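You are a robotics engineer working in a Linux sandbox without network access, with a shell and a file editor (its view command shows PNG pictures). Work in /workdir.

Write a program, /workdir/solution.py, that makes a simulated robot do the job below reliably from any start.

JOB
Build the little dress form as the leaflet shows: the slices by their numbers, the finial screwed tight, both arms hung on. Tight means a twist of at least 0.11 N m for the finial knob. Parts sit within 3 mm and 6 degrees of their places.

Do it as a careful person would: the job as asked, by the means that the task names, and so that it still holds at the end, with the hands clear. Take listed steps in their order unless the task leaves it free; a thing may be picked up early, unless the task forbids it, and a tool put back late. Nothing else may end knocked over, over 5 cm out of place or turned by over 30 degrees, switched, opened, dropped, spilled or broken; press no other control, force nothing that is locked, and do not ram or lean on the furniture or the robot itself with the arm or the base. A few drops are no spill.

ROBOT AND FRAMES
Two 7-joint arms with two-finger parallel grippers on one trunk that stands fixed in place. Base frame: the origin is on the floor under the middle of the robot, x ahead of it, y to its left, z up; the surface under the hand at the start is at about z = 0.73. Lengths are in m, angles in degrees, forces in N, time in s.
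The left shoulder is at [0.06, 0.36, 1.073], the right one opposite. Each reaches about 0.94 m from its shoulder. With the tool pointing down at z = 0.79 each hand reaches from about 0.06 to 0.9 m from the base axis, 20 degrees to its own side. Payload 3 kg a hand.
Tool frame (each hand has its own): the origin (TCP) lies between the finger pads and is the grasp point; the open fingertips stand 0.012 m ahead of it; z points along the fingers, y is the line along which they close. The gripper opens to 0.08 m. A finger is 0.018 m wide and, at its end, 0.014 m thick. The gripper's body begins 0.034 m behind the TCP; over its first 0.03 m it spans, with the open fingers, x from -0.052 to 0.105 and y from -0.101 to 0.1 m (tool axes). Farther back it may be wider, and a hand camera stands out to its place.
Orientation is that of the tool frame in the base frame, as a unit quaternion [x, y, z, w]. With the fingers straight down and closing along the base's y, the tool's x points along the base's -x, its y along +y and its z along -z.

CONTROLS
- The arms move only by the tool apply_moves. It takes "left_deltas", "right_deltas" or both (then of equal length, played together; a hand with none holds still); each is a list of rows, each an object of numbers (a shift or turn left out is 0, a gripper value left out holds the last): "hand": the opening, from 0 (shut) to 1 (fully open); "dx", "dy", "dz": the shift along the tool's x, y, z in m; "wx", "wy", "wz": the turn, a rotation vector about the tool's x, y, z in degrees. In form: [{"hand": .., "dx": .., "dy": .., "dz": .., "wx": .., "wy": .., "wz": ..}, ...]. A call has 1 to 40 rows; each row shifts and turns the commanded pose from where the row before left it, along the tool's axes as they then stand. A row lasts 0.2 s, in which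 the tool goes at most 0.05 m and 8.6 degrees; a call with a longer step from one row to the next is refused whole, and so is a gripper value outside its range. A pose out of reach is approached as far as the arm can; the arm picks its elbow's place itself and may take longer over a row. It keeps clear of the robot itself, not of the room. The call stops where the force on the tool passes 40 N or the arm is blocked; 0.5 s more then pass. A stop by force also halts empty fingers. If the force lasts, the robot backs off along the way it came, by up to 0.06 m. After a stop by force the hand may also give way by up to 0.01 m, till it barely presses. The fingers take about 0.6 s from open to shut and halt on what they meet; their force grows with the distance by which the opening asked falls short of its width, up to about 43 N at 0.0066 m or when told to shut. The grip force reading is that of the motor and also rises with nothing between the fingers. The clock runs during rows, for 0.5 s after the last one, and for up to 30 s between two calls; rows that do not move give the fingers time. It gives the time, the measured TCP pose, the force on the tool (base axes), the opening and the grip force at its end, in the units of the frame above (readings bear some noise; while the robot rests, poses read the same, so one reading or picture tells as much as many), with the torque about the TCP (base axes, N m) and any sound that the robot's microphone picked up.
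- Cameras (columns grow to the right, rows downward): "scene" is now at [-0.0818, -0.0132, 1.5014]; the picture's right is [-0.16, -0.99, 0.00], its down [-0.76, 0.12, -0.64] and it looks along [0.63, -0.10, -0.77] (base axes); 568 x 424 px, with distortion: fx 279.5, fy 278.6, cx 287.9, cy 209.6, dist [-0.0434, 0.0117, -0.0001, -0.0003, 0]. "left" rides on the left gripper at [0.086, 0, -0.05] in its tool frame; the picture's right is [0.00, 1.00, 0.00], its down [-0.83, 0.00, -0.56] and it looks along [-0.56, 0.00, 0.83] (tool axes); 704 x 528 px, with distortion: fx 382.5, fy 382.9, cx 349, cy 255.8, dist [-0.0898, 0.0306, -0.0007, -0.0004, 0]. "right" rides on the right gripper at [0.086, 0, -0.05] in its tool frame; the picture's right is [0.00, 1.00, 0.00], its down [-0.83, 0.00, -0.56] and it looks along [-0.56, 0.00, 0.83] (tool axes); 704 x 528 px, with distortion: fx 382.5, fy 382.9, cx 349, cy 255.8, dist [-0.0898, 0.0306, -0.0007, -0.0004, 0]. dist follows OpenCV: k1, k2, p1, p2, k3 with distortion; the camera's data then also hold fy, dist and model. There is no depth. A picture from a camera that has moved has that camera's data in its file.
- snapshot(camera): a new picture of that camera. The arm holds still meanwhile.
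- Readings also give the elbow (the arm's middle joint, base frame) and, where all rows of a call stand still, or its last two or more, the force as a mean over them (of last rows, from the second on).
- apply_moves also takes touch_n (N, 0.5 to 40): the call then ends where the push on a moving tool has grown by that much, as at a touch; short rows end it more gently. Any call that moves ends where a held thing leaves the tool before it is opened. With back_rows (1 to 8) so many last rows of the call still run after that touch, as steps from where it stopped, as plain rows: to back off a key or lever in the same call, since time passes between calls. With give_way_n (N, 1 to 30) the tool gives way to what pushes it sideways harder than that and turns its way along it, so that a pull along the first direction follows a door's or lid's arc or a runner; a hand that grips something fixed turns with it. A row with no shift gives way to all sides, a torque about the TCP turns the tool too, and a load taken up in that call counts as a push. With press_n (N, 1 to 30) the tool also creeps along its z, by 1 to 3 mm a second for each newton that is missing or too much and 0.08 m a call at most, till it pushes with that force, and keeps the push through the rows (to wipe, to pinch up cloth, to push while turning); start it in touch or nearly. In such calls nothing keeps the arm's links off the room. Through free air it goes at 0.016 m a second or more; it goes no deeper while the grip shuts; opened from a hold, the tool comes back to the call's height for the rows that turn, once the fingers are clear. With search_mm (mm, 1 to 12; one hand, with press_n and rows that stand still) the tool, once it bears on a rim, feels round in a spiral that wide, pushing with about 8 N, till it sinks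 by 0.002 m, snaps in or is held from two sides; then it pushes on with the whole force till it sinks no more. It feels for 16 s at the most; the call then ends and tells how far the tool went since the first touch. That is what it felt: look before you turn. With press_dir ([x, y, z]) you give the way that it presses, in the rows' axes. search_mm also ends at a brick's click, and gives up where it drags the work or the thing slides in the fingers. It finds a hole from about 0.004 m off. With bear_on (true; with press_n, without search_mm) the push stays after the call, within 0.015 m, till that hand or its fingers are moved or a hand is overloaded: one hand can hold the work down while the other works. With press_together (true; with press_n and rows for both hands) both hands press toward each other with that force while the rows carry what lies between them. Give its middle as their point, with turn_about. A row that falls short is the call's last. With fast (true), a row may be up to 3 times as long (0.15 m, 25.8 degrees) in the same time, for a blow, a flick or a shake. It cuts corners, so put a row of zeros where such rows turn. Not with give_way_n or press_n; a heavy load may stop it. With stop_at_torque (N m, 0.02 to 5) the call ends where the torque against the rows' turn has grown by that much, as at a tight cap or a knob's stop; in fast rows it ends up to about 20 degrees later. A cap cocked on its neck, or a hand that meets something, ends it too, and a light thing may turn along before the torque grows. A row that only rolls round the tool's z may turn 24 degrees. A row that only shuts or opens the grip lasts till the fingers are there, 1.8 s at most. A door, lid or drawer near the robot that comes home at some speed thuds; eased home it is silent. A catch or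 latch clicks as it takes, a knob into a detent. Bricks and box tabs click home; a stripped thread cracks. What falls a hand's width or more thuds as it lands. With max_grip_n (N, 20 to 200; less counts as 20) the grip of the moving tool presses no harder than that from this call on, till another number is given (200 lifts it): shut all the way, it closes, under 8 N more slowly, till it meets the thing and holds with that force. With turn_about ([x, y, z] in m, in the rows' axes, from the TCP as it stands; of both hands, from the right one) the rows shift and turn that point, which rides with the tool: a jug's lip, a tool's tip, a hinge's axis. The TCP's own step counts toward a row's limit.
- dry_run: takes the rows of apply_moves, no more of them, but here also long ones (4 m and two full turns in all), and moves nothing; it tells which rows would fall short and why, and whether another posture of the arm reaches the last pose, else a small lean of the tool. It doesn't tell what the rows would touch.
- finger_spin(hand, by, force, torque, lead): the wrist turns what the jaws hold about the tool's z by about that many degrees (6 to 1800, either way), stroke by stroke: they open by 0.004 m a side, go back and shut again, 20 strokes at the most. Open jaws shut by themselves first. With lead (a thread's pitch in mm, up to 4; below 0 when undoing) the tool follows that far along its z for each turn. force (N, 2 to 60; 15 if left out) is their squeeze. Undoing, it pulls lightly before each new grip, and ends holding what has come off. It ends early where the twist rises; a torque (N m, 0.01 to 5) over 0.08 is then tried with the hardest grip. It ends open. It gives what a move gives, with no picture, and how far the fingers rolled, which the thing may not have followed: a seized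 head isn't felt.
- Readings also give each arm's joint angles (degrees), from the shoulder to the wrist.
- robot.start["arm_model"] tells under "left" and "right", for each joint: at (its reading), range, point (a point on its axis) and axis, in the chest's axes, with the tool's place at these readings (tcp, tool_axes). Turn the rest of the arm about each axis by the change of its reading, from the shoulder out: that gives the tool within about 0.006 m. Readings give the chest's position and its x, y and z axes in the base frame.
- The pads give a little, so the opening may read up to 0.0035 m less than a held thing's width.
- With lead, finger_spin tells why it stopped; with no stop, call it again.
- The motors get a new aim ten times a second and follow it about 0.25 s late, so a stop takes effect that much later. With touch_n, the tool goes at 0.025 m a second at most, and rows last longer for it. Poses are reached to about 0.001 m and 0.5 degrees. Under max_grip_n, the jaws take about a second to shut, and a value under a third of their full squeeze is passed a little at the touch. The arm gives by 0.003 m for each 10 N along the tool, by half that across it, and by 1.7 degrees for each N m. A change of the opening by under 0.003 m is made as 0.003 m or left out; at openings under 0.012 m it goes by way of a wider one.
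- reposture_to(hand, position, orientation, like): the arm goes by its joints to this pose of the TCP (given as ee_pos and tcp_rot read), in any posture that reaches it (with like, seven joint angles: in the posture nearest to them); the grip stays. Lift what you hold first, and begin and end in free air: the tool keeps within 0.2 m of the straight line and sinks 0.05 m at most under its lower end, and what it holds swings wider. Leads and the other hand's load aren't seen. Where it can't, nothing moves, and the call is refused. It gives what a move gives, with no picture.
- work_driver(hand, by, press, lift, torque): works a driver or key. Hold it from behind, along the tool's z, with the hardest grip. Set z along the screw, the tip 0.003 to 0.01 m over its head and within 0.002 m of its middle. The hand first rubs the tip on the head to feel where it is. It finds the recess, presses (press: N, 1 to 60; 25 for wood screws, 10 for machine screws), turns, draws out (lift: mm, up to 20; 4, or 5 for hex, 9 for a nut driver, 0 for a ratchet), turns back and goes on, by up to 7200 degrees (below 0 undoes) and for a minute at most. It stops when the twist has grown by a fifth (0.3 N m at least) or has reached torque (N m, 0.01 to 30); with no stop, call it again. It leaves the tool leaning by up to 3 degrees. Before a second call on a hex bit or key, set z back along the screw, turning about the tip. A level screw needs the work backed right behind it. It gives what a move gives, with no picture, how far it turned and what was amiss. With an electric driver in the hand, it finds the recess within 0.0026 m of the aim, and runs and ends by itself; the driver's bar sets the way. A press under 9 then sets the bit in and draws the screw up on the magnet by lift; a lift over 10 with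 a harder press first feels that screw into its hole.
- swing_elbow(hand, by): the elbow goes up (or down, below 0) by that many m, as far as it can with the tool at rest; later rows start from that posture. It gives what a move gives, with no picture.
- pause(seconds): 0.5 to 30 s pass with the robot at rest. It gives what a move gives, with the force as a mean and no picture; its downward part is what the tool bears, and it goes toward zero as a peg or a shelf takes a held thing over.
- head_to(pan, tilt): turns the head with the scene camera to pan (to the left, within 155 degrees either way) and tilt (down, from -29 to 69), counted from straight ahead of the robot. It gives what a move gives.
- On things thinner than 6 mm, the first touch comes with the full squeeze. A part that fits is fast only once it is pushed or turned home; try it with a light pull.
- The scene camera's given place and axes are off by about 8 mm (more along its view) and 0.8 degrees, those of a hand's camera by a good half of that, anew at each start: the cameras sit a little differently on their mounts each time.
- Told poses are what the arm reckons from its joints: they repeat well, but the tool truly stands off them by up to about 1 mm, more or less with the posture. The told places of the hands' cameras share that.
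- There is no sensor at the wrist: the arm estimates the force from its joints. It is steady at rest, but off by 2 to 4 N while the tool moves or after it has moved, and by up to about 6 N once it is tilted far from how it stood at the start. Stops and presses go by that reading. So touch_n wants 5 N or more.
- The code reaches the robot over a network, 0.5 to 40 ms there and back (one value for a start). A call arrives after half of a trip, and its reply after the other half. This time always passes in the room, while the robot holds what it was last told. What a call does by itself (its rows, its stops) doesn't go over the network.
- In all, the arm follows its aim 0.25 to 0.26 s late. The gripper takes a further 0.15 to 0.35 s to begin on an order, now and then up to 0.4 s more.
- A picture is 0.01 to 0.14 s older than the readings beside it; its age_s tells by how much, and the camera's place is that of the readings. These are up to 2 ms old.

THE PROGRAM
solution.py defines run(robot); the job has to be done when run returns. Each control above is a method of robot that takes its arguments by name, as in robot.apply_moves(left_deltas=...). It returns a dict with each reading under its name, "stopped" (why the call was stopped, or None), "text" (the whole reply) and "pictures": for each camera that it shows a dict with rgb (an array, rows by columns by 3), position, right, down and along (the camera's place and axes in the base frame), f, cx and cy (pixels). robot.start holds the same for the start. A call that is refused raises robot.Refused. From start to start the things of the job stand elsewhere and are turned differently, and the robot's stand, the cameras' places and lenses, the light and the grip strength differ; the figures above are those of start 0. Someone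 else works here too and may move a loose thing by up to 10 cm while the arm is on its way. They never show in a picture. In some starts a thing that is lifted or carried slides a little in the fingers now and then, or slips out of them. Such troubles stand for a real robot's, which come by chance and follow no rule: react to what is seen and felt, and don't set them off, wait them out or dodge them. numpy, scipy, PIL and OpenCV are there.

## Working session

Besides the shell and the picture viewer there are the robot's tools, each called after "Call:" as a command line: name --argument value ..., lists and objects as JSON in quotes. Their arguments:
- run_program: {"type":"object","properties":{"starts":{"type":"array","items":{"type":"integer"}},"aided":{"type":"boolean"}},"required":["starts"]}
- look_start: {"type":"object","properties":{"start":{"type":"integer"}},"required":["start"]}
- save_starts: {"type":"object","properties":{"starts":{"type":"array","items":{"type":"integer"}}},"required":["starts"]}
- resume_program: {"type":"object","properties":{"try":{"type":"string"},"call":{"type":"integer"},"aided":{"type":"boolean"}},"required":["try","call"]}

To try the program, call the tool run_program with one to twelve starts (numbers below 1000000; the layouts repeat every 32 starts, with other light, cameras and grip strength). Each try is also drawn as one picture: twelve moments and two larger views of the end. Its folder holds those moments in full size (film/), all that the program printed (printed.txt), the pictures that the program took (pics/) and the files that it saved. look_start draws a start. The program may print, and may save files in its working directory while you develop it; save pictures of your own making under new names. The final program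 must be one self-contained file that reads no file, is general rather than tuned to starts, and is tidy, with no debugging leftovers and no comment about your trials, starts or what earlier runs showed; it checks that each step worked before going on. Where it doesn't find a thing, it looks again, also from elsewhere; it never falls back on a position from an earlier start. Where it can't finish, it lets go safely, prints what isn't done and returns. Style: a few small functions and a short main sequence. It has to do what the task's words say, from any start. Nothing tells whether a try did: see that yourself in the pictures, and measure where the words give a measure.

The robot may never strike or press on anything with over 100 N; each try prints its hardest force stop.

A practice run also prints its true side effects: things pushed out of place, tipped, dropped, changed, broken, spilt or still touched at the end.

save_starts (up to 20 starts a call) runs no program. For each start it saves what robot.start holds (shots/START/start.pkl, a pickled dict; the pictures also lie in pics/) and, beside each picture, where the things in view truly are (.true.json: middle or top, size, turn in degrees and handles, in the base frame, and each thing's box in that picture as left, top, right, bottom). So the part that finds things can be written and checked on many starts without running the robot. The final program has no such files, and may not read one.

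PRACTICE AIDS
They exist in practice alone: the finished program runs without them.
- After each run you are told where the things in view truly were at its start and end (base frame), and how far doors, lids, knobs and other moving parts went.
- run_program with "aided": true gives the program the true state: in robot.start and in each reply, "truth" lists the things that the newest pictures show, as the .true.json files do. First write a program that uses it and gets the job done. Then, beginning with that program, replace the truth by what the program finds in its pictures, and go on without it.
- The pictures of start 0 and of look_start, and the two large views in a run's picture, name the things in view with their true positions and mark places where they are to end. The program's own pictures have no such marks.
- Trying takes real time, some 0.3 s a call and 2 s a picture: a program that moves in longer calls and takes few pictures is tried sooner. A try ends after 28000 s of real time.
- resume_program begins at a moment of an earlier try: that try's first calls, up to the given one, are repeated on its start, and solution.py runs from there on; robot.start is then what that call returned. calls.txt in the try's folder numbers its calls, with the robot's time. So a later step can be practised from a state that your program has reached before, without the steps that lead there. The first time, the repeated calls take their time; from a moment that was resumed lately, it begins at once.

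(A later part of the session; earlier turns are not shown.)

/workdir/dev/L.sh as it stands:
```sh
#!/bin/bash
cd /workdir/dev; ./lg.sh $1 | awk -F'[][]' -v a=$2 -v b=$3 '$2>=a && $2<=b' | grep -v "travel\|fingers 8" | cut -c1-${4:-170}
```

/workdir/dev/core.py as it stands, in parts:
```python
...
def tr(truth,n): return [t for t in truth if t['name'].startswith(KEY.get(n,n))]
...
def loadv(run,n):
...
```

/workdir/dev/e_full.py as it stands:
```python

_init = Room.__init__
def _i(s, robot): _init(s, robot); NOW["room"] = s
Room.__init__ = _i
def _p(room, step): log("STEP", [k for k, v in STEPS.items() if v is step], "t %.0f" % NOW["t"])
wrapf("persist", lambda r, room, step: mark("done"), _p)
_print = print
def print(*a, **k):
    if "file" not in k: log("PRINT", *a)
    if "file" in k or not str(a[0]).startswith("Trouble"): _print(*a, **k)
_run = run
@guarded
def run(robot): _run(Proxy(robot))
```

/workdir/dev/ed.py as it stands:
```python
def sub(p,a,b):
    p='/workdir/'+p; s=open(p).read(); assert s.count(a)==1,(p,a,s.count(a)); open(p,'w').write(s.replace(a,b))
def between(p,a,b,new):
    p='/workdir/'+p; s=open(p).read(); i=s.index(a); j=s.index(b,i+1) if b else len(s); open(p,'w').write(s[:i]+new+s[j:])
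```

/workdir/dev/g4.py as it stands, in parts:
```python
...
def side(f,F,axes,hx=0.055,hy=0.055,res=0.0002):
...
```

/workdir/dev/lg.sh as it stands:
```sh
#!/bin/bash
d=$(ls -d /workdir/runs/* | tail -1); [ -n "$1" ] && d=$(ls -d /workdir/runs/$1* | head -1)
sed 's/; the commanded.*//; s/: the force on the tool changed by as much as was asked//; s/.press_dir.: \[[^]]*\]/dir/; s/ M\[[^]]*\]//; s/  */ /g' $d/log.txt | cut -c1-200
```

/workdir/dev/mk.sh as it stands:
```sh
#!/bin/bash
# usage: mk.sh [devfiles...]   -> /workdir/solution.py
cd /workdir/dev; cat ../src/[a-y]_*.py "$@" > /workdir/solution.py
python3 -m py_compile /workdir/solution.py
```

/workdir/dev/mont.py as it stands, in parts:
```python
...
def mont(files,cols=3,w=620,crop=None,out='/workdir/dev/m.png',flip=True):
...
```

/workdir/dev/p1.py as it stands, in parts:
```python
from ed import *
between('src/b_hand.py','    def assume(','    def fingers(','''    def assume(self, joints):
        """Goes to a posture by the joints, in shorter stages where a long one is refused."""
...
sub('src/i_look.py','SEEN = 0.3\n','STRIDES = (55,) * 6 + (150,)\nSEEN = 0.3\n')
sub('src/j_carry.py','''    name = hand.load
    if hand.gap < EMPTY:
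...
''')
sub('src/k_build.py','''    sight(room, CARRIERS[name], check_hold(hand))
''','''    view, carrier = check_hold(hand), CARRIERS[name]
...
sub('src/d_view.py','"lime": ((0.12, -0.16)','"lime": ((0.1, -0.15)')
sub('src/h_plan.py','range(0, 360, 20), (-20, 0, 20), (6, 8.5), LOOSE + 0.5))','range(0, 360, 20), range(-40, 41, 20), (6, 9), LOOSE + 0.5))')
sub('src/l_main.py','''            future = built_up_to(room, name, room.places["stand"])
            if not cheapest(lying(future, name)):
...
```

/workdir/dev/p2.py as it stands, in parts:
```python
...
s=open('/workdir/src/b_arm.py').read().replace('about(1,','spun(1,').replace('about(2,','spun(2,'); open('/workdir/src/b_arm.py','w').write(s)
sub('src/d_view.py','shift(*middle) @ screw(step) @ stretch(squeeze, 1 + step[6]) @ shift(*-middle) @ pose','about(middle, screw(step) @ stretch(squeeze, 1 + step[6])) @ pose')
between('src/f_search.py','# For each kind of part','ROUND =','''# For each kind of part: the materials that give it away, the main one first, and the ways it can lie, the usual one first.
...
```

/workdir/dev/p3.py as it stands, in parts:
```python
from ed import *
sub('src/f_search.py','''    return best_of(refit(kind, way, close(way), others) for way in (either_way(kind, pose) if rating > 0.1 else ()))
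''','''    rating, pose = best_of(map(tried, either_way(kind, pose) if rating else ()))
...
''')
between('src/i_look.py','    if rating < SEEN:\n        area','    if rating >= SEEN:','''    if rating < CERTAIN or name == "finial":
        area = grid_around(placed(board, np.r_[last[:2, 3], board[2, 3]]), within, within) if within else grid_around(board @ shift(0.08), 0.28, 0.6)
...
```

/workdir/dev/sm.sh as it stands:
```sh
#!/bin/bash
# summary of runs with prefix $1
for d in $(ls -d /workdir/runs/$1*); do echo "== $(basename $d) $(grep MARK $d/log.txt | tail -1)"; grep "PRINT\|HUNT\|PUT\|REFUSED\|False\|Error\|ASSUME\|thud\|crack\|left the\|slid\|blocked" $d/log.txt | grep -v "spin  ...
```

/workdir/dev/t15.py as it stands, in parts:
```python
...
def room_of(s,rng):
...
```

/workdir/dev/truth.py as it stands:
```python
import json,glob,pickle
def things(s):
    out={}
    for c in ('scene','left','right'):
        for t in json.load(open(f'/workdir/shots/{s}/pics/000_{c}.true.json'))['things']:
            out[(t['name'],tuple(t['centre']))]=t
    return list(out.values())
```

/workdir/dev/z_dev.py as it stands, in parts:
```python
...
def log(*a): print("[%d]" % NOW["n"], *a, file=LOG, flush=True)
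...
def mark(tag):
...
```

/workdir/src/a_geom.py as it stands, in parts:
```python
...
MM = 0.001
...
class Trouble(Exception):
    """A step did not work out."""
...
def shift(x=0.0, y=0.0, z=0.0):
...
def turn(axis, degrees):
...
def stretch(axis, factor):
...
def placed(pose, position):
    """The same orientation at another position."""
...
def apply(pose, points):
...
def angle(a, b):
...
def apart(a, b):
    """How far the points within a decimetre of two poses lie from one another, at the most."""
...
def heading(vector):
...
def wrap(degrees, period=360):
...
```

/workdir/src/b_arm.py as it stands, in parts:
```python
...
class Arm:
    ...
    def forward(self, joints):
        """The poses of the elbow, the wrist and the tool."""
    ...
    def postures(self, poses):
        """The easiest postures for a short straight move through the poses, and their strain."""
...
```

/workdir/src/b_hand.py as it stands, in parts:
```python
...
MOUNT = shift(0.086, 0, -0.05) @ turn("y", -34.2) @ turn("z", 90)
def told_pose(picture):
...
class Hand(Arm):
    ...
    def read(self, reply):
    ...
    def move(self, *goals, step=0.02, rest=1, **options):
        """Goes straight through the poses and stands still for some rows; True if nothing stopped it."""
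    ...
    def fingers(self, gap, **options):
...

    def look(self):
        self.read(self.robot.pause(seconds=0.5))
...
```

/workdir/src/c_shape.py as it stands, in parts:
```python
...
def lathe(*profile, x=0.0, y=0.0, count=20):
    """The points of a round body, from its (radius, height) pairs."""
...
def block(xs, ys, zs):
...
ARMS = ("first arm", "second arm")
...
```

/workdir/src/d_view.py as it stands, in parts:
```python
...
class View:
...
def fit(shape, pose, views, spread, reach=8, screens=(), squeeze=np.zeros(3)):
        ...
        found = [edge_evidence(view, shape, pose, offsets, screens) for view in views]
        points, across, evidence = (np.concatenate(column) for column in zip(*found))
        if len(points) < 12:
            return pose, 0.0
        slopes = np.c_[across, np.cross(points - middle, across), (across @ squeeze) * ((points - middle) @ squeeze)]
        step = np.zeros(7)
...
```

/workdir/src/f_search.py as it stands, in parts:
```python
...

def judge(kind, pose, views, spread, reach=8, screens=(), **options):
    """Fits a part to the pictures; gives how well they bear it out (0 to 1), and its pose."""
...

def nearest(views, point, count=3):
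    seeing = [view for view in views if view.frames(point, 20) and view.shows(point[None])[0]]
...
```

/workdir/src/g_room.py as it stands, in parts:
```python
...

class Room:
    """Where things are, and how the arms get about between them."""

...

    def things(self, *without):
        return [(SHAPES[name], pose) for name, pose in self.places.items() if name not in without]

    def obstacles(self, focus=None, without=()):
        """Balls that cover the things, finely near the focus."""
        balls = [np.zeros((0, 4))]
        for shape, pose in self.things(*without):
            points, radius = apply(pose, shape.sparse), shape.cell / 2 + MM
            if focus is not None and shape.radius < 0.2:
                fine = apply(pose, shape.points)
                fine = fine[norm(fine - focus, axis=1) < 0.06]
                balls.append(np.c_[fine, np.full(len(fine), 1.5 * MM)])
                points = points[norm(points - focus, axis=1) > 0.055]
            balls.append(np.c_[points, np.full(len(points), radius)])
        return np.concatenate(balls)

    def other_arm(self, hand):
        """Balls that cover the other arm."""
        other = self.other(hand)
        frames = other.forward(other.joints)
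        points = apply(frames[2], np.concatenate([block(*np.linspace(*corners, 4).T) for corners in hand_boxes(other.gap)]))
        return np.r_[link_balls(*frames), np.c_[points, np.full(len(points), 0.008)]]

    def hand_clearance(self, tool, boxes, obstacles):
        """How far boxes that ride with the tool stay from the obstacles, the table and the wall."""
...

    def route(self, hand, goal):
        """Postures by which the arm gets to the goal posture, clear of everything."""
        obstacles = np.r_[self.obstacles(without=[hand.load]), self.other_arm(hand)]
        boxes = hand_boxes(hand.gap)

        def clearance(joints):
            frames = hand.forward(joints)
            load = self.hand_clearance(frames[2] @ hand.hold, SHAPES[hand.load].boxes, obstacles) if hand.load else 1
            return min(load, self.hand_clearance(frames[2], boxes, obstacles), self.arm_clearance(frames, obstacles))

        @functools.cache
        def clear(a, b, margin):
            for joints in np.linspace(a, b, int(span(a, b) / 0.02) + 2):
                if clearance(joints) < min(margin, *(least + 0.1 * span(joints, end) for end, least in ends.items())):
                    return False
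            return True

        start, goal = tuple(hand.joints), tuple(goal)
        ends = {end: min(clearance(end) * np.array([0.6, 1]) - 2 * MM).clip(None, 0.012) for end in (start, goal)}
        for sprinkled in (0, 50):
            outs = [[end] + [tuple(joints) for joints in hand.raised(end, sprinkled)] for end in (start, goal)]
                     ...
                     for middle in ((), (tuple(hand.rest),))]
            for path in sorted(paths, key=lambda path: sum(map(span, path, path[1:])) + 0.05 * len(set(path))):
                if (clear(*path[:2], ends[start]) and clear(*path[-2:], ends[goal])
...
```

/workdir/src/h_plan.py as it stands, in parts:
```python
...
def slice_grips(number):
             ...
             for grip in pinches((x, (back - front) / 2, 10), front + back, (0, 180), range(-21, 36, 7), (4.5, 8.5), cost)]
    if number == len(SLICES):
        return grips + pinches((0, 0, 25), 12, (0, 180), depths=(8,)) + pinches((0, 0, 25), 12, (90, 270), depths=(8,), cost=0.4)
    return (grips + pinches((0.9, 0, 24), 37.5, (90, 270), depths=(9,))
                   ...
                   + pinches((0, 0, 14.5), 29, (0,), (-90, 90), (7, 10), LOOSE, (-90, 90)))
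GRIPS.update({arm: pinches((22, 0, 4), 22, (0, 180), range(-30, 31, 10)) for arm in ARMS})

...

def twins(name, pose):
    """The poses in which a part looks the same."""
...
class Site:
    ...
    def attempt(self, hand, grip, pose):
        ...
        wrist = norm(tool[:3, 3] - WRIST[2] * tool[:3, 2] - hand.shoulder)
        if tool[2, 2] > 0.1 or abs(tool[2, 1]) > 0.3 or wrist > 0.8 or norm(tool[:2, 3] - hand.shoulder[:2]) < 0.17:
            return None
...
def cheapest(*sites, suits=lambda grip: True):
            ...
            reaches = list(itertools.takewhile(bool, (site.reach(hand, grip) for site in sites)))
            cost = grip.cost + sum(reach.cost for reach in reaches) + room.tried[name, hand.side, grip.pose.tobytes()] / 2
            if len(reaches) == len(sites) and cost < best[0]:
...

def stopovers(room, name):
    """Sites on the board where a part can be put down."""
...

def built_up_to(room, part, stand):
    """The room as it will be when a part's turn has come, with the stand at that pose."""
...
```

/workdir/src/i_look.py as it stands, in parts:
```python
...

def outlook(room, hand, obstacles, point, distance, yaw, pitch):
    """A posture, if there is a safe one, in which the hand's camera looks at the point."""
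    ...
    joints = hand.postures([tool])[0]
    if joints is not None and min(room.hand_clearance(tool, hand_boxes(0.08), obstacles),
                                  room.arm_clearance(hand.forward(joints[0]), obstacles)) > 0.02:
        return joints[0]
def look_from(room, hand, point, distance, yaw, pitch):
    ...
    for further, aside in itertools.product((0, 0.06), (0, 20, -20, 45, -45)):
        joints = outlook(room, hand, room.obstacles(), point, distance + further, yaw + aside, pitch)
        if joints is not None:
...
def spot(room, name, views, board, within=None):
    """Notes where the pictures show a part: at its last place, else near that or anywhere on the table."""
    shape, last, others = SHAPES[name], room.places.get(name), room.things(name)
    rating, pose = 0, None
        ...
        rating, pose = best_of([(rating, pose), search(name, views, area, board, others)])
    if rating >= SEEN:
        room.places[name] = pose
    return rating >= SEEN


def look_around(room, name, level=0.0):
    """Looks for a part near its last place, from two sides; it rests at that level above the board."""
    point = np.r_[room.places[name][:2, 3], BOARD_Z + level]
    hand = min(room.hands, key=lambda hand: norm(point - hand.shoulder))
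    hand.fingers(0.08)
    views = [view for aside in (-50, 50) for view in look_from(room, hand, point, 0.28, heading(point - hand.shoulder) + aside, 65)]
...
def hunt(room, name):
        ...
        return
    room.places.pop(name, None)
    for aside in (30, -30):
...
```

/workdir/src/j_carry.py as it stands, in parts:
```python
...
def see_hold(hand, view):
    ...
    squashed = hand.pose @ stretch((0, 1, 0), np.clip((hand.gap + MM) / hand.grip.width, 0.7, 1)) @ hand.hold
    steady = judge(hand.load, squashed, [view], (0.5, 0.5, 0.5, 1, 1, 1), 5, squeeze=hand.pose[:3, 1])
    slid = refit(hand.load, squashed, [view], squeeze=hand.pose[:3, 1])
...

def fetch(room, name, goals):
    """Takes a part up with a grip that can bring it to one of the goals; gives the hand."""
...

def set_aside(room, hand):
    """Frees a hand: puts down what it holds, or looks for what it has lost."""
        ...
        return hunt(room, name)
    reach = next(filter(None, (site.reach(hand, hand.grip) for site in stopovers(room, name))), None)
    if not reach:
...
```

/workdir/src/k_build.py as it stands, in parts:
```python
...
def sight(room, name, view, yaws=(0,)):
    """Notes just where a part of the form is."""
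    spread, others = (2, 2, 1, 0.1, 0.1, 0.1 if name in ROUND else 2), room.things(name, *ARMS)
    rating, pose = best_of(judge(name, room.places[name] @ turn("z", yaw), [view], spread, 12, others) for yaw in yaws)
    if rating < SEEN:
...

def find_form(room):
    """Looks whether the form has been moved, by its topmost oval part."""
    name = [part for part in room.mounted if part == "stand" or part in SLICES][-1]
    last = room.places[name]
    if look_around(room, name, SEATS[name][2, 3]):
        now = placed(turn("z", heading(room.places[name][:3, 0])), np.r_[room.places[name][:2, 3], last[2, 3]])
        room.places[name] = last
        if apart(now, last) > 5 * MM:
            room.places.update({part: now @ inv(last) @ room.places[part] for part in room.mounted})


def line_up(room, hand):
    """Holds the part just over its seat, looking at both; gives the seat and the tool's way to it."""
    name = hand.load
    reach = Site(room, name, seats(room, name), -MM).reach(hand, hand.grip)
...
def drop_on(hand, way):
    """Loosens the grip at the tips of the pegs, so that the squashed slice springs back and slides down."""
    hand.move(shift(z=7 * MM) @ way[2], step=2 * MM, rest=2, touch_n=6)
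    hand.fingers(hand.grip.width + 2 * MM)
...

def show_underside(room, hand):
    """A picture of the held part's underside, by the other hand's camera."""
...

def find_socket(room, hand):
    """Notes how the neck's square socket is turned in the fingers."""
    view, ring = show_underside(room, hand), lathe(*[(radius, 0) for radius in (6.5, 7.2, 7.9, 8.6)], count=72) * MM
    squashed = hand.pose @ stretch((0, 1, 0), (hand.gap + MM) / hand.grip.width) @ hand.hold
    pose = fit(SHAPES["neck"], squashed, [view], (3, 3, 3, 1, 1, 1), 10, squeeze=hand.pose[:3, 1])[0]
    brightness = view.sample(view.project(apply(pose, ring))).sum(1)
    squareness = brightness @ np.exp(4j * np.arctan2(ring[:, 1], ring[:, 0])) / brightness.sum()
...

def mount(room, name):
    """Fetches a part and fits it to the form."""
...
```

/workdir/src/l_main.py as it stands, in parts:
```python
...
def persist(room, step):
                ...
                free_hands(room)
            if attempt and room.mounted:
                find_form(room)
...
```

```bash
cd /workdir/dev; cat > p4.py <<'EOF'
from ed import *
sub('src/d_view.py','''        points, across, evidence = (np.concatenate(column) for column in zip(*found))
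        if len(points) < 12:
            return pose, 0.0
''','''        if sum(len(points) for points, _, _ in found) < 12:
            return pose, 0.0
        points, across, evidence = (np.concatenate(column) for column in zip(*found))
''')
between('src/f_search.py','def judge(','def nearest(','''def judge(kind, pose, views, spread, reach=8, screens=(), trust=0.0, **options):
    """Fits a part to the pictures; gives how well they bear it out (0 to 1), and its pose.

    trust: the least that its colours count for, where the part is expected but may lie in deep shade.
    """
    pose, edges = fit(SHAPES[kind], pose, views, spread, reach, screens, **options)
    return edges * max(trust, colour_match(kind, pose, views, screens=[(SHAPES[kind], pose), *screens])[0]), pose


''')
sub('src/j_carry.py','(0.5, 0.5, 0.5, 1, 1, 1), 5, squeeze','(0.5, 0.5, 0.5, 1, 1, 1), 5, trust=0.5, squeeze')

# ---- room
between('src/g_room.py','class Room:','    """Where things are','''def arm_balls(frames, gap):
    """Balls that cover an arm and its hand."""
    points = apply(frames[2], np.concatenate([block(*np.linspace(*corners, 4).T) for corners in hand_boxes(gap)]))
    return np.r_[link_balls(*frames), np.c_[points, np.full(len(points), 0.008)]]


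def shape_balls(shape, pose):
    return np.c_[apply(pose, shape.sparse), np.full(len(shape.sparse), shape.cell / 2 + MM)]


class Room:
''')
between('src/g_room.py','    def obstacles(','    def hand_clearance(','''    def obstacles(self, focus=None, without=()):
        """Balls that cover the things that no hand holds, finely near the focus."""
        found = [np.zeros((0, 4))]
        for shape, pose in self.things(*without):
            balls = shape_balls(shape, pose)
            if focus is not None and shape.radius < 0.2:
                fine = np.c_[apply(pose, shape.points), np.full(len(shape.points), 1.5 * MM)]
                balls = np.r_[fine[norm(fine[:, :3] - focus, axis=1) < 0.06], balls[norm(balls[:, :3] - focus, axis=1) > 0.055]]
            found.append(balls)
        return np.concatenate(found)

    def other_arm(self, hand):
        """Balls that cover the other arm and what it holds."""
        other = self.other(hand)
        balls = arm_balls(other.forward(other.joints), other.gap)
        return np.r_[balls, shape_balls(SHAPES[other.load], other.pose @ other.hold)] if other.load else balls

''')
sub('src/g_room.py','''        return [(SHAPES[name], pose) for name, pose in self.places.items() if name not in without]
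''','''        """The shapes and poses of the things that no hand holds."""
        without = [*without, *(hand.load for hand in self.hands)]
        return [(SHAPES[name], pose) for name, pose in self.places.items() if name not in without]
''')
sub('src/g_room.py','self.obstacles(without=[hand.load]), self.other_arm','self.obstacles(), self.other_arm')
sub('src/g_room.py','''    def route(self''','''    def posture_clearance(self, frames, gap, obstacles):
        return min(self.hand_clearance(frames[2], hand_boxes(gap), obstacles), self.arm_clearance(frames, obstacles))

    def route(self''')
between('src/g_room.py','        boxes = hand_boxes(hand.gap)','        @functools.cache','''
        def clearance(joints):
            frames = hand.forward(joints)
            load = self.hand_clearance(frames[2] @ hand.hold, SHAPES[hand.load].boxes, obstacles) if hand.load else 1
            return min(load, self.posture_clearance(frames, hand.gap, obstacles))

        @functools.cache
        def overhang(joints):
            """How far a load is held out in front of the table."""
            return max(0, SHAPES["board"].box[0, 0] - (inv(self.board) @ hand.forward(joints)[2])[0, 3]) if hand.load else 0

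        def cost(path):
            return sum(map(span, path, path[1:])) + sum(0.05 + 5 * overhang(joints) for joints in set(path))

''')
sub('src/g_room.py','key=lambda path: sum(map(span, path, path[1:])) + 0.05 * len(set(path))','key=cost')

# ---- plan
sub('src/h_plan.py','''    if number == len(SLICES):
        return grips +''','''    grips += pinches((0, (back - front) / 2, 8), front + back, (0, 180), (160, 180, 200), (4.5, 8.5), LOOSE)
    for rim, yaw in ((-front, 0), (back, 180)):
        edgewise = shift(0, rim * MM, 0.01) @ turn("z", yaw) @ turn("x", 90)
        grips += [grip._replace(pose=edgewise @ grip.pose) for grip in pinches((0, 0, -2), 20, (0, 180), (-20, 0, 20), cost=2 * LOOSE)]
    if number == len(SLICES):
        return grips +''')
sub('src/h_plan.py','''GRIPS.update({arm: pinches((22, 0, 4), 22, (0, 180), range(-30, 31, 10)) for arm in ARMS})''','''GRIPS[ARMS[0]] = GRIPS[ARMS[1]] = pinches((22, 0, 4), 22, (0, 180), range(-30, 31, 10)) + [
    grip for z in (-45, -65) for grip in pinches((25.5, 0, z), 19, (90, 270), (-110, -90, -70, 70, 90, 110), (4.5, 8), LOOSE)]''')
sub('src/h_plan.py','abs(tool[2, 1]) > 0.3','abs(tool[2, 1]) > 0.45')
between('src/h_plan.py','def stopovers(','def built_up_to(','''def stopovers(room, name, margin=0.4 * MM):
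    """Sites on the board where a part can be put down, upright or as it lies."""
    rest = min(KINDS[name][1], key=lambda rest: angle(rest[2, :3], room.places[name][2, :3]))
    ways = [rest] if name in ARMS or rest is UPRIGHT else [UPRIGHT, rest]
    lies = [turn("z", yaw) @ way for way in ways for yaw in range(0, 1 if name in ROUND and way is UPRIGHT else 360, 30)]
    for spot, lie in itertools.product(free_spots(room, name, 0.012), lies):
        yield Site(room, name, twins(name, settled(SHAPES[name], shift(*spot) @ lie, room.board)), margin)


def go_together(first, second):
    """Whether both hands can have hold of a part with these grips."""
    boxes = hand_boxes(first.width + PLAY)
    points = np.concatenate([block(*np.linspace(*corners, 8).T) for corners in hand_boxes(second.width + PLAY)])
    return box_distance(boxes, apply(inv(first.pose) @ second.pose, points)).min() > 6 * MM


def plan_fetch(start, goal):
    """How to take a part up for the goal; if it is overturned, also the grips with which the other hand can take it over."""
    direct, room, options = cheapest(start, goal, suits=exact), goal.room, []
    if direct or start.name in ROUND or start.poses[0][2, 2] > 0.7:
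        return direct and (direct[0], [])
    for hand, grip in itertools.product(room.hands, GRIPS[start.name]):
        reach = start.reach(hand, grip)
        takers = [taker for taker in filter(exact, GRIPS[start.name])
                  if reach and goal.reach(room.other(hand), taker) and go_together(grip, taker)]
        if takers:
            options.append((grip.cost + reach.cost + room.wariness(start.name, hand, grip), (reach, takers)))
    return min(options, key=lambda option: option[0], default=(0, None))[1]


def plan_stopover(room, name, goal):
    """How to take a part up and put it down on the board where it can be gripped for the goal."""
    start = lying(room, name)
    for site in stopovers(room, name) if cheapest(start) else ():
        reaches = cheapest(start, site)
        if reaches and plan_fetch(Site(goal.room, name, site.poses), goal):
            return reaches
    raise Trouble("no grip is found for the " + name)


def plan_meeting(room, hand, ways):
    """Where the hand can hold its part over the board while the other's tool goes one of some ways, as seen from the part.

    Gives the postures of the hand and of the other, and the number of the way.
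    """
    hands, obstacles, holder = (hand, room.other(hand)), room.obstacles(), inv(hand.hold)
    turns = Rotation.random(2000, random_state=0).as_matrix()
    pointing = [(0.4, -0.65 * either.sign, -0.65) for either in hands]
    ease = np.array([turns @ holder[:3, 2] @ pointing[0] + turns @ way[0][:3, 2] @ pointing[1] for way in ways])
    for height, x, y in itertools.product((0.2, 0.3, 0.42), (-0.06, 0.02), (0.2, -0.2, 0.1, -0.1, 0)):
        for index, lie in zip(*np.unravel_index(np.argsort(-ease, axis=None)[:40], ease.shape)):
            pose = shift(*apply(room.board, (x, y * hand.sign, height)))
            pose[:3, :3] = turns[lie]
            found = [either.postures([pose @ tool for tool in way]) for either, way in zip(hands, ([holder, backed(holder)], ways[index]))]
            if max(strain for _, strain in found) < 2.5:
                frames = [[either.forward(q) for q in joints] for either, (joints, _) in zip(hands, found)]
                if (min(room.posture_clearance(each, 0.08, obstacles) for each in frames[0] + frames[1]) > 0.02
                        and room.arm_clearance(frames[0][0], arm_balls(frames[1][-1], 0.08)) > 0.02
                        and room.arm_clearance(frames[1][-1], arm_balls(frames[0][0], 0.08)) > 0.02):
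                    return found[0][0][0], found[1][0][0], index
    raise Trouble("the hands cannot meet")


''')
sub('src/h_plan.py','room.tried[name, hand.side, grip.pose.tobytes()] / 2','room.wariness(name, hand, grip)')
sub('src/g_room.py','    def things(self','''    def wariness(self, name, hand, grip):
        """What counts against a grip that has been tried before."""
        return self.tried[name, hand.side, grip.pose.tobytes()] / 2

    def things(self''')
sub('src/h_plan.py','def twins(','''def backed(tool):
    return tool @ shift(z=-HOVER)


def twins(''')

# ---- look
sub('src/i_look.py','''    if joints is not None and min(room.hand_clearance(tool, hand_boxes(0.08), obstacles),
                                  room.arm_clearance(hand.forward(joints[0]), obstacles)) > 0.02:''','''    if joints is not None and room.posture_clearance(hand.forward(joints[0]), 0.08, room.obstacles()) > 0.02:''')
sub('src/i_look.py','def outlook(room, hand, obstacles, point','def outlook(room, hand, point')
sub('src/i_look.py','outlook(room, hand, room.obstacles(), point','outlook(room, hand, point')
between('src/i_look.py','def look_around(','    room.places.pop(','''def look_around(room, point):
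    """Pictures of a point from two sides, and the board's pose as that hand reckons it."""
    hand = min(room.hands, key=lambda hand: norm(point - hand.shoulder))
    hand.fingers(0.08)
    outward = heading(point - hand.shoulder)
    return [view for aside in (-50, 50) for view in look_from(room, hand, point, 0.28, outward + aside, 65)], hand.board


def hunt(room, name):
    """Looks for a part from more and more places: around its last place, on top of the form, all over the table."""
    if name in room.places and spot(room, name, *look_around(room, np.r_[room.places[name][:2, 3], BOARD_Z]), 0.2):
        return
    if room.mounted:
        top = room.places[room.mounted[-1]]
        room.places[name] = shift(z=0.02) @ top
        views, board = look_around(room, top[:3, 3])
        if spot(room, name, views, shift(z=SEATS[room.mounted[-1]][2, 3] + SHAPES[room.mounted[-1]].box[1, 2]) @ board, 0.05):
            return
''')

# ---- carry
between('src/j_carry.py','def fetch(','def set_aside(','''def meet(room, hand, ways):
    """Brings the held part and the other hand to the start of one of some ways; gives its number."""
    own, others, index = plan_meeting(room, hand, ways)
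    approach(room, hand, own)
    travel(room, room.other(hand), others)
    return index


def hand_over(room, hand, grips):
    """Passes the held part on to the other hand, which takes it with one of the grips."""
    other, name = room.other(hand), hand.load
    grip = grips[meet(room, hand, [[backed(grip.pose), grip.pose] for grip in grips])]
    check_hold(hand)
    view = other.look()
    view.screens += hand.finger_shapes()
    rating, pose = judge(name, hand.pose @ hand.hold, [view], (2, 2, 2, 1, 1, 1), 12, trust=0.5)
    pose = pose if rating >= SEEN else hand.pose @ hand.hold
    straddle(other, grip, [backed(pose @ grip.pose), pose @ grip.pose])
    other.fingers(0, max_grip_n=30)
    if other.gap < grip.width / 2:
        other.fingers(grip.width + PLAY)
        other.move(backed(other.pose))
        raise Trouble("the other hand did not get hold of the " + name)
    release(room, hand, [backed(hand.pose)])
    other.load, other.hold, other.grip = name, inv(other.pose) @ pose, grip
    park(room, hand)
    check_hold(other)
    return other


def fetch(room, name, goals):
    """Takes a part up with a grip that can bring it to one of the goals; gives the hand."""
    for _ in range(6):
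        goal = Site(room, name, goals)
        reach, takers = plan_fetch(lying(room, name), goal) or (None, None)
        if not reach:
            move_part(room, name, *plan_stopover(room, name, goal))
        elif take(room, name, reach):
            return hand_over(room, reach.hand, takers) if takers else reach.hand
    raise Trouble("the %s could not be taken up" % name)


''')
between('src/j_carry.py','    reach = next(filter(None, (site.reach',None,'''    back = [Site(room, name, twins(name, room.places[name]), -3 * MM)]
    sites = back if name in ARMS and hand.grip.exact else itertools.chain(stopovers(room, name, -2 * MM), back)
    reach = next(filter(None, (site.reach(hand, hand.grip) for site in sites)), None)
    if not reach:
        raise Trouble("there is no place to put the %s down" % name)
    put_down(room, reach)
''')
between('src/b_hand.py','    def look(',None,'''    def finger_shapes(self):
        return [(FINGER, self.pose @ turn("z", yaw) @ shift(y=self.gap / 2)) for yaw in (0, 180)]

    def look(self):
        self.read(self.robot.pause(seconds=0.5))
        picture = self.robot.snapshot(camera=self.side)["pictures"][self.side]
        self.pose = placed(told_pose(picture) @ inv(MOUNT), self.pose[:3, 3])
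        return View(picture, self.pose @ self.mount, self.cast, self.finger_shapes())
''')

# ---- build
sub('src/k_build.py','room.things(name, *ARMS)','room.things(name)')
sub('src/k_build.py','[view], spread, 12, others) for','[view], spread, 12, others, 0.5) for')
between('src/k_build.py','def find_form(','def line_up(','''def find_form(room):
    """Looks whether the form has been moved, by its topmost oval part."""
    name = [part for part in room.mounted if part == "stand" or part in SLICES][-1]
    last = room.places[name]
    views, board = look_around(room, last[:3, 3])
    if judge(name, last, views, (2, 2, 1, 1, 1, 4), 10, room.things(name), 0.5)[0] < SEEN:
        level = placed(board, np.r_[last[:2, 3], board[2, 3] + SEATS[name][2, 3]])
        rating, pose = search(name, views, grid_around(level, 0.15, 0.15), level)
        if rating >= SEEN:
            now = placed(last @ turn("z", wrap(heading(pose[:3, 0]) - heading(last[:3, 0]), 180)), np.r_[pose[:2, 3], last[2, 3]])
            room.places.update({part: now @ inv(last) @ room.places[part] for part in room.mounted})


''')
sub('src/k_build.py','shift(z=7 * MM) @ way[2], step=2 * MM, rest=2','shift(z=5.5 * MM) @ way[2], step=2 * MM, rest=2')
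between('src/k_build.py','def show_underside(','    squashed = hand.pose @ stretch((0, 1, 0), (hand.gap + MM) / hand.grip.width)','''def find_socket(room, hand):
    """Notes how the neck's square socket is turned in the fingers; the other hand's camera looks at it."""
    meet(room, hand, [[turn("z", yaw) @ turn("x", 25) @ turn("z", roll) @ shift(z=-0.19) @ inv(MOUNT)]
                      for yaw in range(0, 360, 45) for roll in range(0, 360, 45)])
    view, ring = room.other(hand).look(), lathe(*[(radius, 0) for radius in (6.5, 7.2, 7.9, 8.6)], count=72) * MM
''')
between('src/k_build.py','        if rating >= SEEN:\n            skew','def mount(','''        if rating >= SEEN:
            skew = max(angle(pose[:3, axis], seat[:3, axis]) for axis in ((2,) if name in ROUND else (0, 2)))
            seated = (abs(pose - seat)[:3, 3] < (4 * MM, 4 * MM, 2 * MM)).all() and skew < 5
            room.places[name] = seat if seated else pose
            if seated or (rating > CERTAIN and skew > 8):
                return seated
    return False


''')
sub('src/l_main.py','if attempt and room.mounted:','if attempt > 1 and room.mounted:')
EOF
python3 p4.py; sed -n '/^def put_down/,/^def move_part/p' ../src/j_carry.py
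```

```text
def put_down(room, reach):
    """Sets the part on the board."""
    hand, name = reach.hand, reach.hand.load
    approach(room, hand, reach.joints)
    see_hold(hand, hand.look())
    way = [pose @ reach.grip.pose for pose in way_to(name, reach.pose)]
    drop = apply(way[-1] @ hand.hold, SHAPES[name].corners)[:, 2].min() - hand.board[2, 3]
    hand.move(way[1], shift(z=-drop - MM) @ way[2], touch_n=6)
    release(room, hand, way[1::-1])
    room.places[name] = settled(SHAPES[name], room.places[name], hand.board)


def move_part(room, name, start, goal):
```

```bash
cd /workdir/dev; cat > p5.py <<'EOF'
from ed import *
between('src/j_carry.py','def put_down(','def move_part(','''def put_down(room, reach):
    """Sets the part down; one that has slid in the fingers, on its lowest corner."""
    hand, name = reach.hand, reach.hand.load
    approach(room, hand, reach.joints)
    see_hold(hand, hand.look())
    tool = inv(hand.hold) if apart(inv(hand.hold), reach.grip.pose) < 0.01 else reach.grip.pose
    way = [pose @ tool for pose in way_to(name, reach.pose)]
    held, lying_there = (apply(pose, SHAPES[name].corners)[:, 2].min() for pose in (way[2] @ hand.hold, reach.pose))
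    hand.move(way[1])
    hand.move(shift(z=lying_there - held - 1.5 * MM) @ way[2], touch_n=6)
    release(room, hand, way[1::-1])
    room.places[name] = reach.pose


''')
sub('src/k_build.py','turn("x", 25)','turn("x", 12)')
EOF
python3 p5.py; cat > t34.py <<'EOF'
from t15 import *
for s in map(int,sys.argv[1:]):
    R=room_of(s,np.random.default_rng(s)); S=R.places['stand']
    if not serves(R,S): S=R.places['stand']=plan_stand(R)[1].pose
    F=built_up_to(R,'neck',S); o=[]
    for h in F.hands:
      for g in (GRIPS['neck'][18],GRIPS['neck'][3]):
        t0=time.time(); h.load,h.hold,h.grip='neck',inv(g.pose),g
        try:
            a,b,i=plan_meeting(F,h,[[turn("z", yaw) @ turn("x", 12) @ turn("z", roll) @ shift(z=-0.19) @ inv(MOUNT)] for yaw in range(0, 360, 45) for roll in range(0, 360, 45)])
            A,B=h.forward(a)[2],F.other(h).forward(b)[2]; o.append('%s %s z%.1f/%.1f %.0fs'%(h.side[0],(inv(F.board)@A)[:3,3],A[2,2],B[2,2],time.time()-t0))
        except Trouble as e: o.append('FAIL %.0fs'%(time.time()-t0))
        h.load=None
    print(s,' | '.join(o),flush=True)
EOF
timeout 500 python3 t34.py 0 1 4 8 16 25
```

```text
0 l [-0.06 -0.19  0.2 ] z-0.4/-0.4 1s | l [-0.06  0.21  0.2 ] z-0.6/-0.7 0s | r [-0.06 -0.21  0.2 ] z-0.2/-0.5 0s | r [-0.05 -0.21  0.2 ] z-0.7/-0.6 0s
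1 l [-0.06  0.21  0.2 ] z-0.2/-0.5 0s | l [-0.06  0.21  0.19] z-0.6/-0.7 0s | r [-0.06 -0.21  0.2 ] z-0.2/-0.5 0s | r [-0.06 -0.21  0.19] z-0.8/-0.6 0s
4 l [-0.06  0.21  0.2 ] z-0.3/-0.2 0s | l [-0.06  0.21  0.2 ] z-0.7/-0.6 0s | r [-0.06 -0.21  0.2 ] z-0.3/-0.3 0s | r [-0.05 -0.21  0.2 ] z-0.7/-0.6 0s
8 l [-0.06  0.21  0.2 ] z-0.2/-0.4 0s | l [-0.06  0.21  0.2 ] z-0.7/-0.6 0s | r [-0.06  0.19  0.21] z-0.4/-0.3 1s | r [-0.06 -0.21  0.19] z-0.8/-0.7 0s
16 l [-0.06 -0.19  0.2 ] z-0.3/-0.3 0s | l [-0.06  0.21  0.19] z-0.7/-0.6 0s | r [-0.06 -0.21  0.2 ] z-0.2/-0.5 0s | r [-0.05 -0.21  0.2 ] z-0.7/-0.6 0s
25 l [-0.06  0.21  0.2 ] z-0.2/-0.4 0s | l [-0.06  0.21  0.2 ] z-0.6/-0.7 0s | r [-0.06  0.19  0.21] z-0.4/-0.2 1s | r [-0.05  0.19  0.2 ] z-0.7/-0.6 1s
```

```bash
cd /workdir/dev; sed -i 's/(0.2, 0.3, 0.42), (-0.06, 0.02)/(0.2, 0.3, 0.42), (0.0, -0.07)/' ../src/h_plan.py; grep "STEP\|MARK" ../runs/030_start1/log.txt | sed -n '20,26p'; cat > e7.py <<'EOF'

def toss(room, name, tilt, height, axis="x", k=0):
    reach = cheapest(lying(room, name))[0]; hand = reach.hand
    while not take(room, name, reach): reach = cheapest(lying(room, name))[0]; hand = reach.hand
    best = None
    for spot in free_spots(room, name, 0.03)[k:]:
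        for yaw in range(0, 360, 30):
            pose = shift(*spot) @ shift(z=height) @ turn("z", yaw) @ turn(axis, tilt)
            q, s = hand.postures([pose @ inv(hand.hold)])
            if q is not None and room.posture_clearance(hand.forward(q[0]), .08, room.obstacles()) > .01 and (not best or s < best[0]): best = s, q[0]
        if best: break
    approach(room, hand, best[1]); hand.fingers(.08); hand.robot.pause(seconds=2)
    room.places[name], hand.load = settled(SHAPES[name], hand.pose @ hand.hold, room.board), None
    hand.move(shift(z=.05) @ hand.aim); log("TOSSED", name)
@guarded
def run(robot):
    if robot.start["time"] > 0:
        robot, room = start(robot, "/workdir/runs/030_start1/state_283.pkl")
        for name in ARMS:
            toss(room, name, 0, .16); mark("tossed"); persist(room, STEPS["mounting the " + name])
        persist(room, STEPS["mounting the neck"])
    else:
        robot, room = start(robot)
        for step in list(STEPS)[:2]: persist(room, STEPS[step])
        for name, tilt in zip(SLICES, (110, 85, -115, -80)):
            toss(room, name, tilt, .075); mark("tossed"); persist(room, STEPS["mounting the " + name])
    persist(room, stand_clear)
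EOF
./mk.sh z_dev.py e_full.py e7.py; ls ../runs/030_start1/state_*| tr '\n' ' ' | sed 's#../runs/030_start1/##g'
```

```text
[249] MARK done real 480
[249] STEP ['mounting the shoulder'] t 362
[283] MARK done real 553
[283] STEP ['mounting the neck'] t 415
[351] MARK done real 669
[351] STEP ['mounting the disc'] t 514
[379] MARK done real 717
state_134.pkl state_164.pkl state_192.pkl state_220.pkl state_249.pkl state_283.pkl state_351.pkl state_379.pkl state_40.pkl state_410.pkl state_44.pkl state_458.pkl state_477.pkl state_509.pkl state_536.pkl state_607.pkl state_613.pkl state_71.pkl state_99.pkl 
```

```bash
cd /workdir; sed -n '262,286p' runs/030_start1/calls.txt | cut -c1-80
```

```text
262 384.5 s apply_moves
263 385.5 s pause
264 385.5 s snapshot
265 387.2 s reposture_to
266 388.6 s reposture_to
267 389.8 s reposture_to
268 391.7 s reposture_to
269 394.2 s reposture_to
270 395.3 s pause
271 395.3 s snapshot
272 399.8 s apply_moves
273 400.9 s pause
274 400.9 s snapshot
275 404.1 s apply_moves
276 406.7 s apply_moves
277 407.8 s apply_moves
278 409.7 s apply_moves
279 410.9 s apply_moves
280 412.8 s apply_moves
281 414.2 s apply_moves
282 415.2 s pause
283 415.2 s snapshot
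284 421.9 s apply_moves
285 424.2 s reposture_to
286 425.1 s reposture_to
```

Call:
run_program --starts '[0]' --aided true

```text
start 0: the program ran to its end; ended at 90 s after 56 calls; force stops 0; side effects: df hem is still touched; picture: runs/031_start0/film.png
truly, at the start (base frame, m): dress form stand middle [0.596, -0.096, 0.78], turned 40.0 degrees; hem slice middle [0.623, -0.276, 0.753], turned -39.0 degrees; hip slice middle [0.463, 0.282, 0.753], turned 21.0 degrees; belly slice middle [0.55, -0.446, 0.753], turned 95.0 degrees; waist slice middle [0.712, 0.051, 0.753], turned 111.0 degrees; midriff slice middle [0.505, -0.322, 0.753], turned -78.0 degrees; rib slice middle [0.697, 0.18, 0.753], turned 104.0 degrees; bust slice middle [0.554, 0.1, 0.753], turned 158.0 degrees; shoulder slice middle [0.434, -0.504, 0.754], turned 157.0 degrees; form neck middle [0.442, -0.236, 0.759], turned 100.0 degrees; neck disc middle [0.46, -0.11, 0.749], turned -90.0 degrees; form arm middle [0.675, -0.515, 0.797], turned -90.0 degrees; form arm middle [0.675, -0.415, 0.797], turned 90.0 degrees; finial knob middle [0.382, -0.011, 0.741], turned -176.0 degrees; dress form leaflet middle [0.895, -0.084, 0.863], turned -88.0 degrees; green work board middle [0.575, -0.11, 0.782], turned -90.0 degrees
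truly, at the end (base frame, m): dress form stand middle [0.596, -0.096, 0.78], turned 40.0 degrees; hem slice middle [0.623, -0.275, 0.797], turned -39.0 degrees; hip slice middle [0.463, 0.282, 0.753], turned 21.0 degrees; belly slice middle [0.55, -0.446, 0.753], turned 95.0 degrees; waist slice middle [0.712, 0.051, 0.753], turned 111.0 degrees; midriff slice middle [0.505, -0.322, 0.753], turned -78.0 degrees; rib slice middle [0.697, 0.18, 0.753], turned 104.0 degrees; bust slice middle [0.554, 0.1, 0.753], turned 158.0 degrees; shoulder slice middle [0.434, -0.504, 0.754], turned 157.0 degrees; form neck middle [0.442, -0.236, 0.759], turned 100.0 degrees; neck disc middle [0.46, -0.11, 0.749], turned -90.0 degrees; form arm middle [0.675, -0.515, 0.797], turned -90.0 degrees; form arm middle [0.675, -0.415, 0.797], turned 90.0 degrees; finial knob middle [0.382, -0.011, 0.741], turned -176.0 degrees; green work board middle [0.575, -0.11, 0.782], turned -90.0 degrees; dress form leaflet middle [0.895, -0.084, 0.863], turned -88.0 degrees
EXC TypeError("'NoneType' object is not subscriptable") call 56
```

Call:
resume_program --try "030_start1" --call 283 --aided true

```text
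start 1: the program ran to its end; ended at 1543 s after 591 calls; force stops 0; side effects: none; picture: runs/032_start1/film.png
truly, at the start (base frame, m): dress form stand middle [0.496, -0.126, 0.78], turned 25.0 degrees; hem slice middle [0.563, -0.288, 0.753], turned -84.0 degrees; hip slice middle [0.301, 0.198, 0.753], turned -145.0 degrees; belly slice middle [0.453, -0.436, 0.753], turned 136.0 degrees; waist slice middle [0.551, 0.124, 0.753], turned -10.0 degrees; midriff slice middle [0.349, -0.327, 0.753], turned 154.0 degrees; rib slice middle [0.566, 0.239, 0.753], turned -66.0 degrees; bust slice middle [0.483, 0.026, 0.753], turned 0.0 degrees; shoulder slice middle [0.285, -0.497, 0.754], turned 85.0 degrees; form neck middle [0.347, 0.295, 0.759], turned -70.0 degrees; neck disc middle [0.311, -0.119, 0.749], turned -89.0 degrees; form arm middle [0.534, -0.519, 0.797], turned -89.0 degrees; form arm middle [0.531, -0.42, 0.797], turned 91.0 degrees; finial knob middle [0.267, -0.148, 0.75], turned -32.0 degrees; green work board middle [0.426, -0.116, 0.782], turned -89.0 degrees; dress form leaflet middle [0.75, -0.11, 0.863], turned -91.0 degrees
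truly, at the end (base frame, m): dress form stand middle [0.496, -0.126, 0.78], turned 25.0 degrees; hem slice middle [0.496, -0.125, 0.828], turned 25.0 degrees; hip slice middle [0.496, -0.125, 0.848], turned 25.0 degrees; belly slice middle [0.496, -0.125, 0.868], turned 25.0 degrees; waist slice middle [0.497, -0.127, 0.888], turned 26.0 degrees; midriff slice middle [0.497, -0.128, 0.907], turned 26.0 degrees; rib slice middle [0.498, -0.129, 0.927], turned 26.0 degrees; bust slice middle [0.498, -0.129, 0.947], turned 26.0 degrees; shoulder slice middle [0.497, -0.126, 0.968], turned 26.0 degrees; form neck middle [0.348, 0.295, 0.759], turned -70.0 degrees; neck disc middle [0.311, -0.119, 0.749], turned -89.0 degrees; form arm middle [0.534, -0.519, 0.797], turned -89.0 degrees; form arm middle [0.412, -0.332, 0.749], turned 27.0 degrees; finial knob middle [0.268, -0.146, 0.75], turned 58.0 degrees; green work board middle [0.426, -0.116, 0.782], turned -89.0 degrees; dress form leaflet middle [0.75, -0.11, 0.863], turned -91.0 degrees
EXC Trouble('no attempt worked') call 874
```

```bash
cd /workdir/dev; ./sm.sh 032 140 | head -40; ./L.sh 032 283 345 170 | grep -v "move\|fingers" | head -50
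```

```text
== 032_start1 [299] MARK tossed real 386
[306] HUNT first arm
[401] PRINT Trouble: the first arm is not found
[403] HUNT first arm
[490] PRINT Trouble: the first arm is not found
[501] HUNT first arm
[586] PRINT Trouble: the first arm is not found
[597] HUNT first arm
[682] PRINT Trouble: the first arm is not found
[693] HUNT first arm
[778] PRINT Trouble: the first arm is not found
[789] HUNT first arm
[874] PRINT Trouble: the first arm is not found
[874] PRINT EXC Trouble('no attempt worked') call 874

[283] TAKE first arm right w22 tilt 2 cost 0.13
[288] judge first arm 0.72 [ 0.1 0.82 0.05 0.69 -0.03 -0.01] T [-0.7 1.7 -0.6] yaw 0.3 tilt 1.2/3
[295] judge first arm 0.82 [-0.35 -0.72 -0.53 -0.85 0.32 0.4 ] T [-0. 0.4 -0.9] yaw -0.3 tilt 2.1/3
[295] refit first arm 0.84 s 0.865 [-0.36 -0.97 -0.54 -1.07 0.3 0.51] T [-0. 0.1 -0.9] yaw -0.2 tilt 2.3/3
[295] hold [-0.2 0.2 1.09 -0.37 0.78 -0.52]
[299] TOSSED first arm
[299] MARK tossed real 386
[299] STEP ['mounting the first arm'] t 438
[299] TAKE first arm left w22 tilt -0 cost 0.06
[306] judge first arm 0.11 [-0.56 -0.64 -0.11 1.98 1.14 0.55] T [38.7 21.3 38.7] yaw 3.7 tilt 2.2/72
[306] refit first arm 0.16 s 1.000 [ -6.13 -3.87 9.83 -8.17 -35.07 -0.24] T [-11.8 6.4 20.4] yaw -95.7 tilt 105.9/72
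[306] search first arm 0.16 T [-11.8 6.4 20.4] yaw -95.7 tilt 105.9/72
[306] HUNT first arm
[316] judge first arm 0.00 [ 1.24 1.34 -0.55 1.81 -2.21 -0.76] T [40.5 23.3 38.3] yaw 2.4 tilt 2.6/72
[316] refit first arm 0.19 s 1.000 [ 2.94 -3.06 -4.6 11.64 -9.2 8.3 ] T [237.6 107.2 -9.9] yaw -10.6 tilt 104.2/72
[316] search first arm 0.19 T [237.6 107.2 -9.9] yaw -10.6 tilt 104.2/72
[323] judge first arm 0.10 [-0.25 2.34 0.18 -0.71 -0.19 2.03] T [ 95.4 215.8 187.2] yaw 3.1 tilt 0.7/72
[323] refit first arm 0.17 s 1.000 [ -0.62 1.14 0.85 5.88 -10.14 5.51] T [ 91.3 214.9 244.8] yaw -11.8 tilt 62.9/72
[323] search first arm 0.17 T [ 91.3 214.9 244.8] yaw -11.8 tilt 62.9/72
```

```bash
cd /workdir/dev; cat > t35.py <<'EOF'
from core import *
run,name=sys.argv[1:3]; I=[]; s=float(os.environ.get('S',.09))
for n in map(int,sys.argv[3:]):
    d=loadv(run,n); v=d['v']
    for t in tr(d['truth'],name):
        if t['tilt']>float(os.environ.get('T',20)):
            print(n,t); c=np.array(t['centre']); p=v.project(c); r=s*380/norm(c-v.pose[:3,3]); k=250/r
            I.append(cv2.warpAffine(np.ascontiguousarray(v.rgb[...,::-1]).astype(np.uint8),np.array([[k,0,250-k*p[0]],[0,k,250-k*p[1]]]),(500,500),flags=cv2.INTER_CUBIC))
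mont(I,min(3,len(I)),450)
EOF
ls ../runs/032_start1/v | sort -n | head -6 | tr '\n' ' '; python3 t35.py 032 arm 306 311 316
```

```text
288.pkl 295.pkl 306.pkl 313.pkl 316.pkl 320.pkl 306 {'name': 'form arm', 'centre': [0.412, -0.332, 0.749], 'size': [0.044, 0.021, 0.096], 'yaw': 27.0, 'tilt': 72, 'foot_top_z': [0.714, 0.785]}Traceback (most recent call last):
  File "/workdir/dev/t35.py", line 4, in <module>
    d=loadv(run,n); v=d['v']
  File "/workdir/dev/core.py", line 39, in loadv
    d=pickle.load(open(sorted(glob.glob(f'/workdir/runs/{run}*/v/{n}.pkl'),key=len)[0],'rb')); p=d['pic']; p['rgb']=cv2.imdecode(p['rgb'],1)
                       ~~~~~~~~~~~~~~~~~~~~~~~~~~~~~~~~~~~~~~~~~~~~~~~~~~~~~~~~~~~~^^^
IndexError: list index out of range
```

View /workdir/dev/m.png

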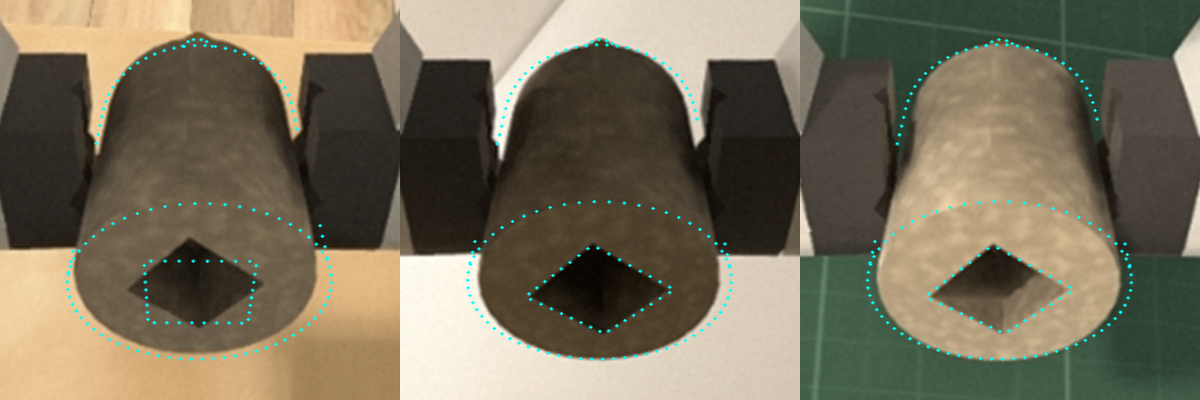

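```bash
cd /workdir/dev; python3 t35.py 032 arm 306 313 316 >/dev/null && echo ok
```

```text
ok
```

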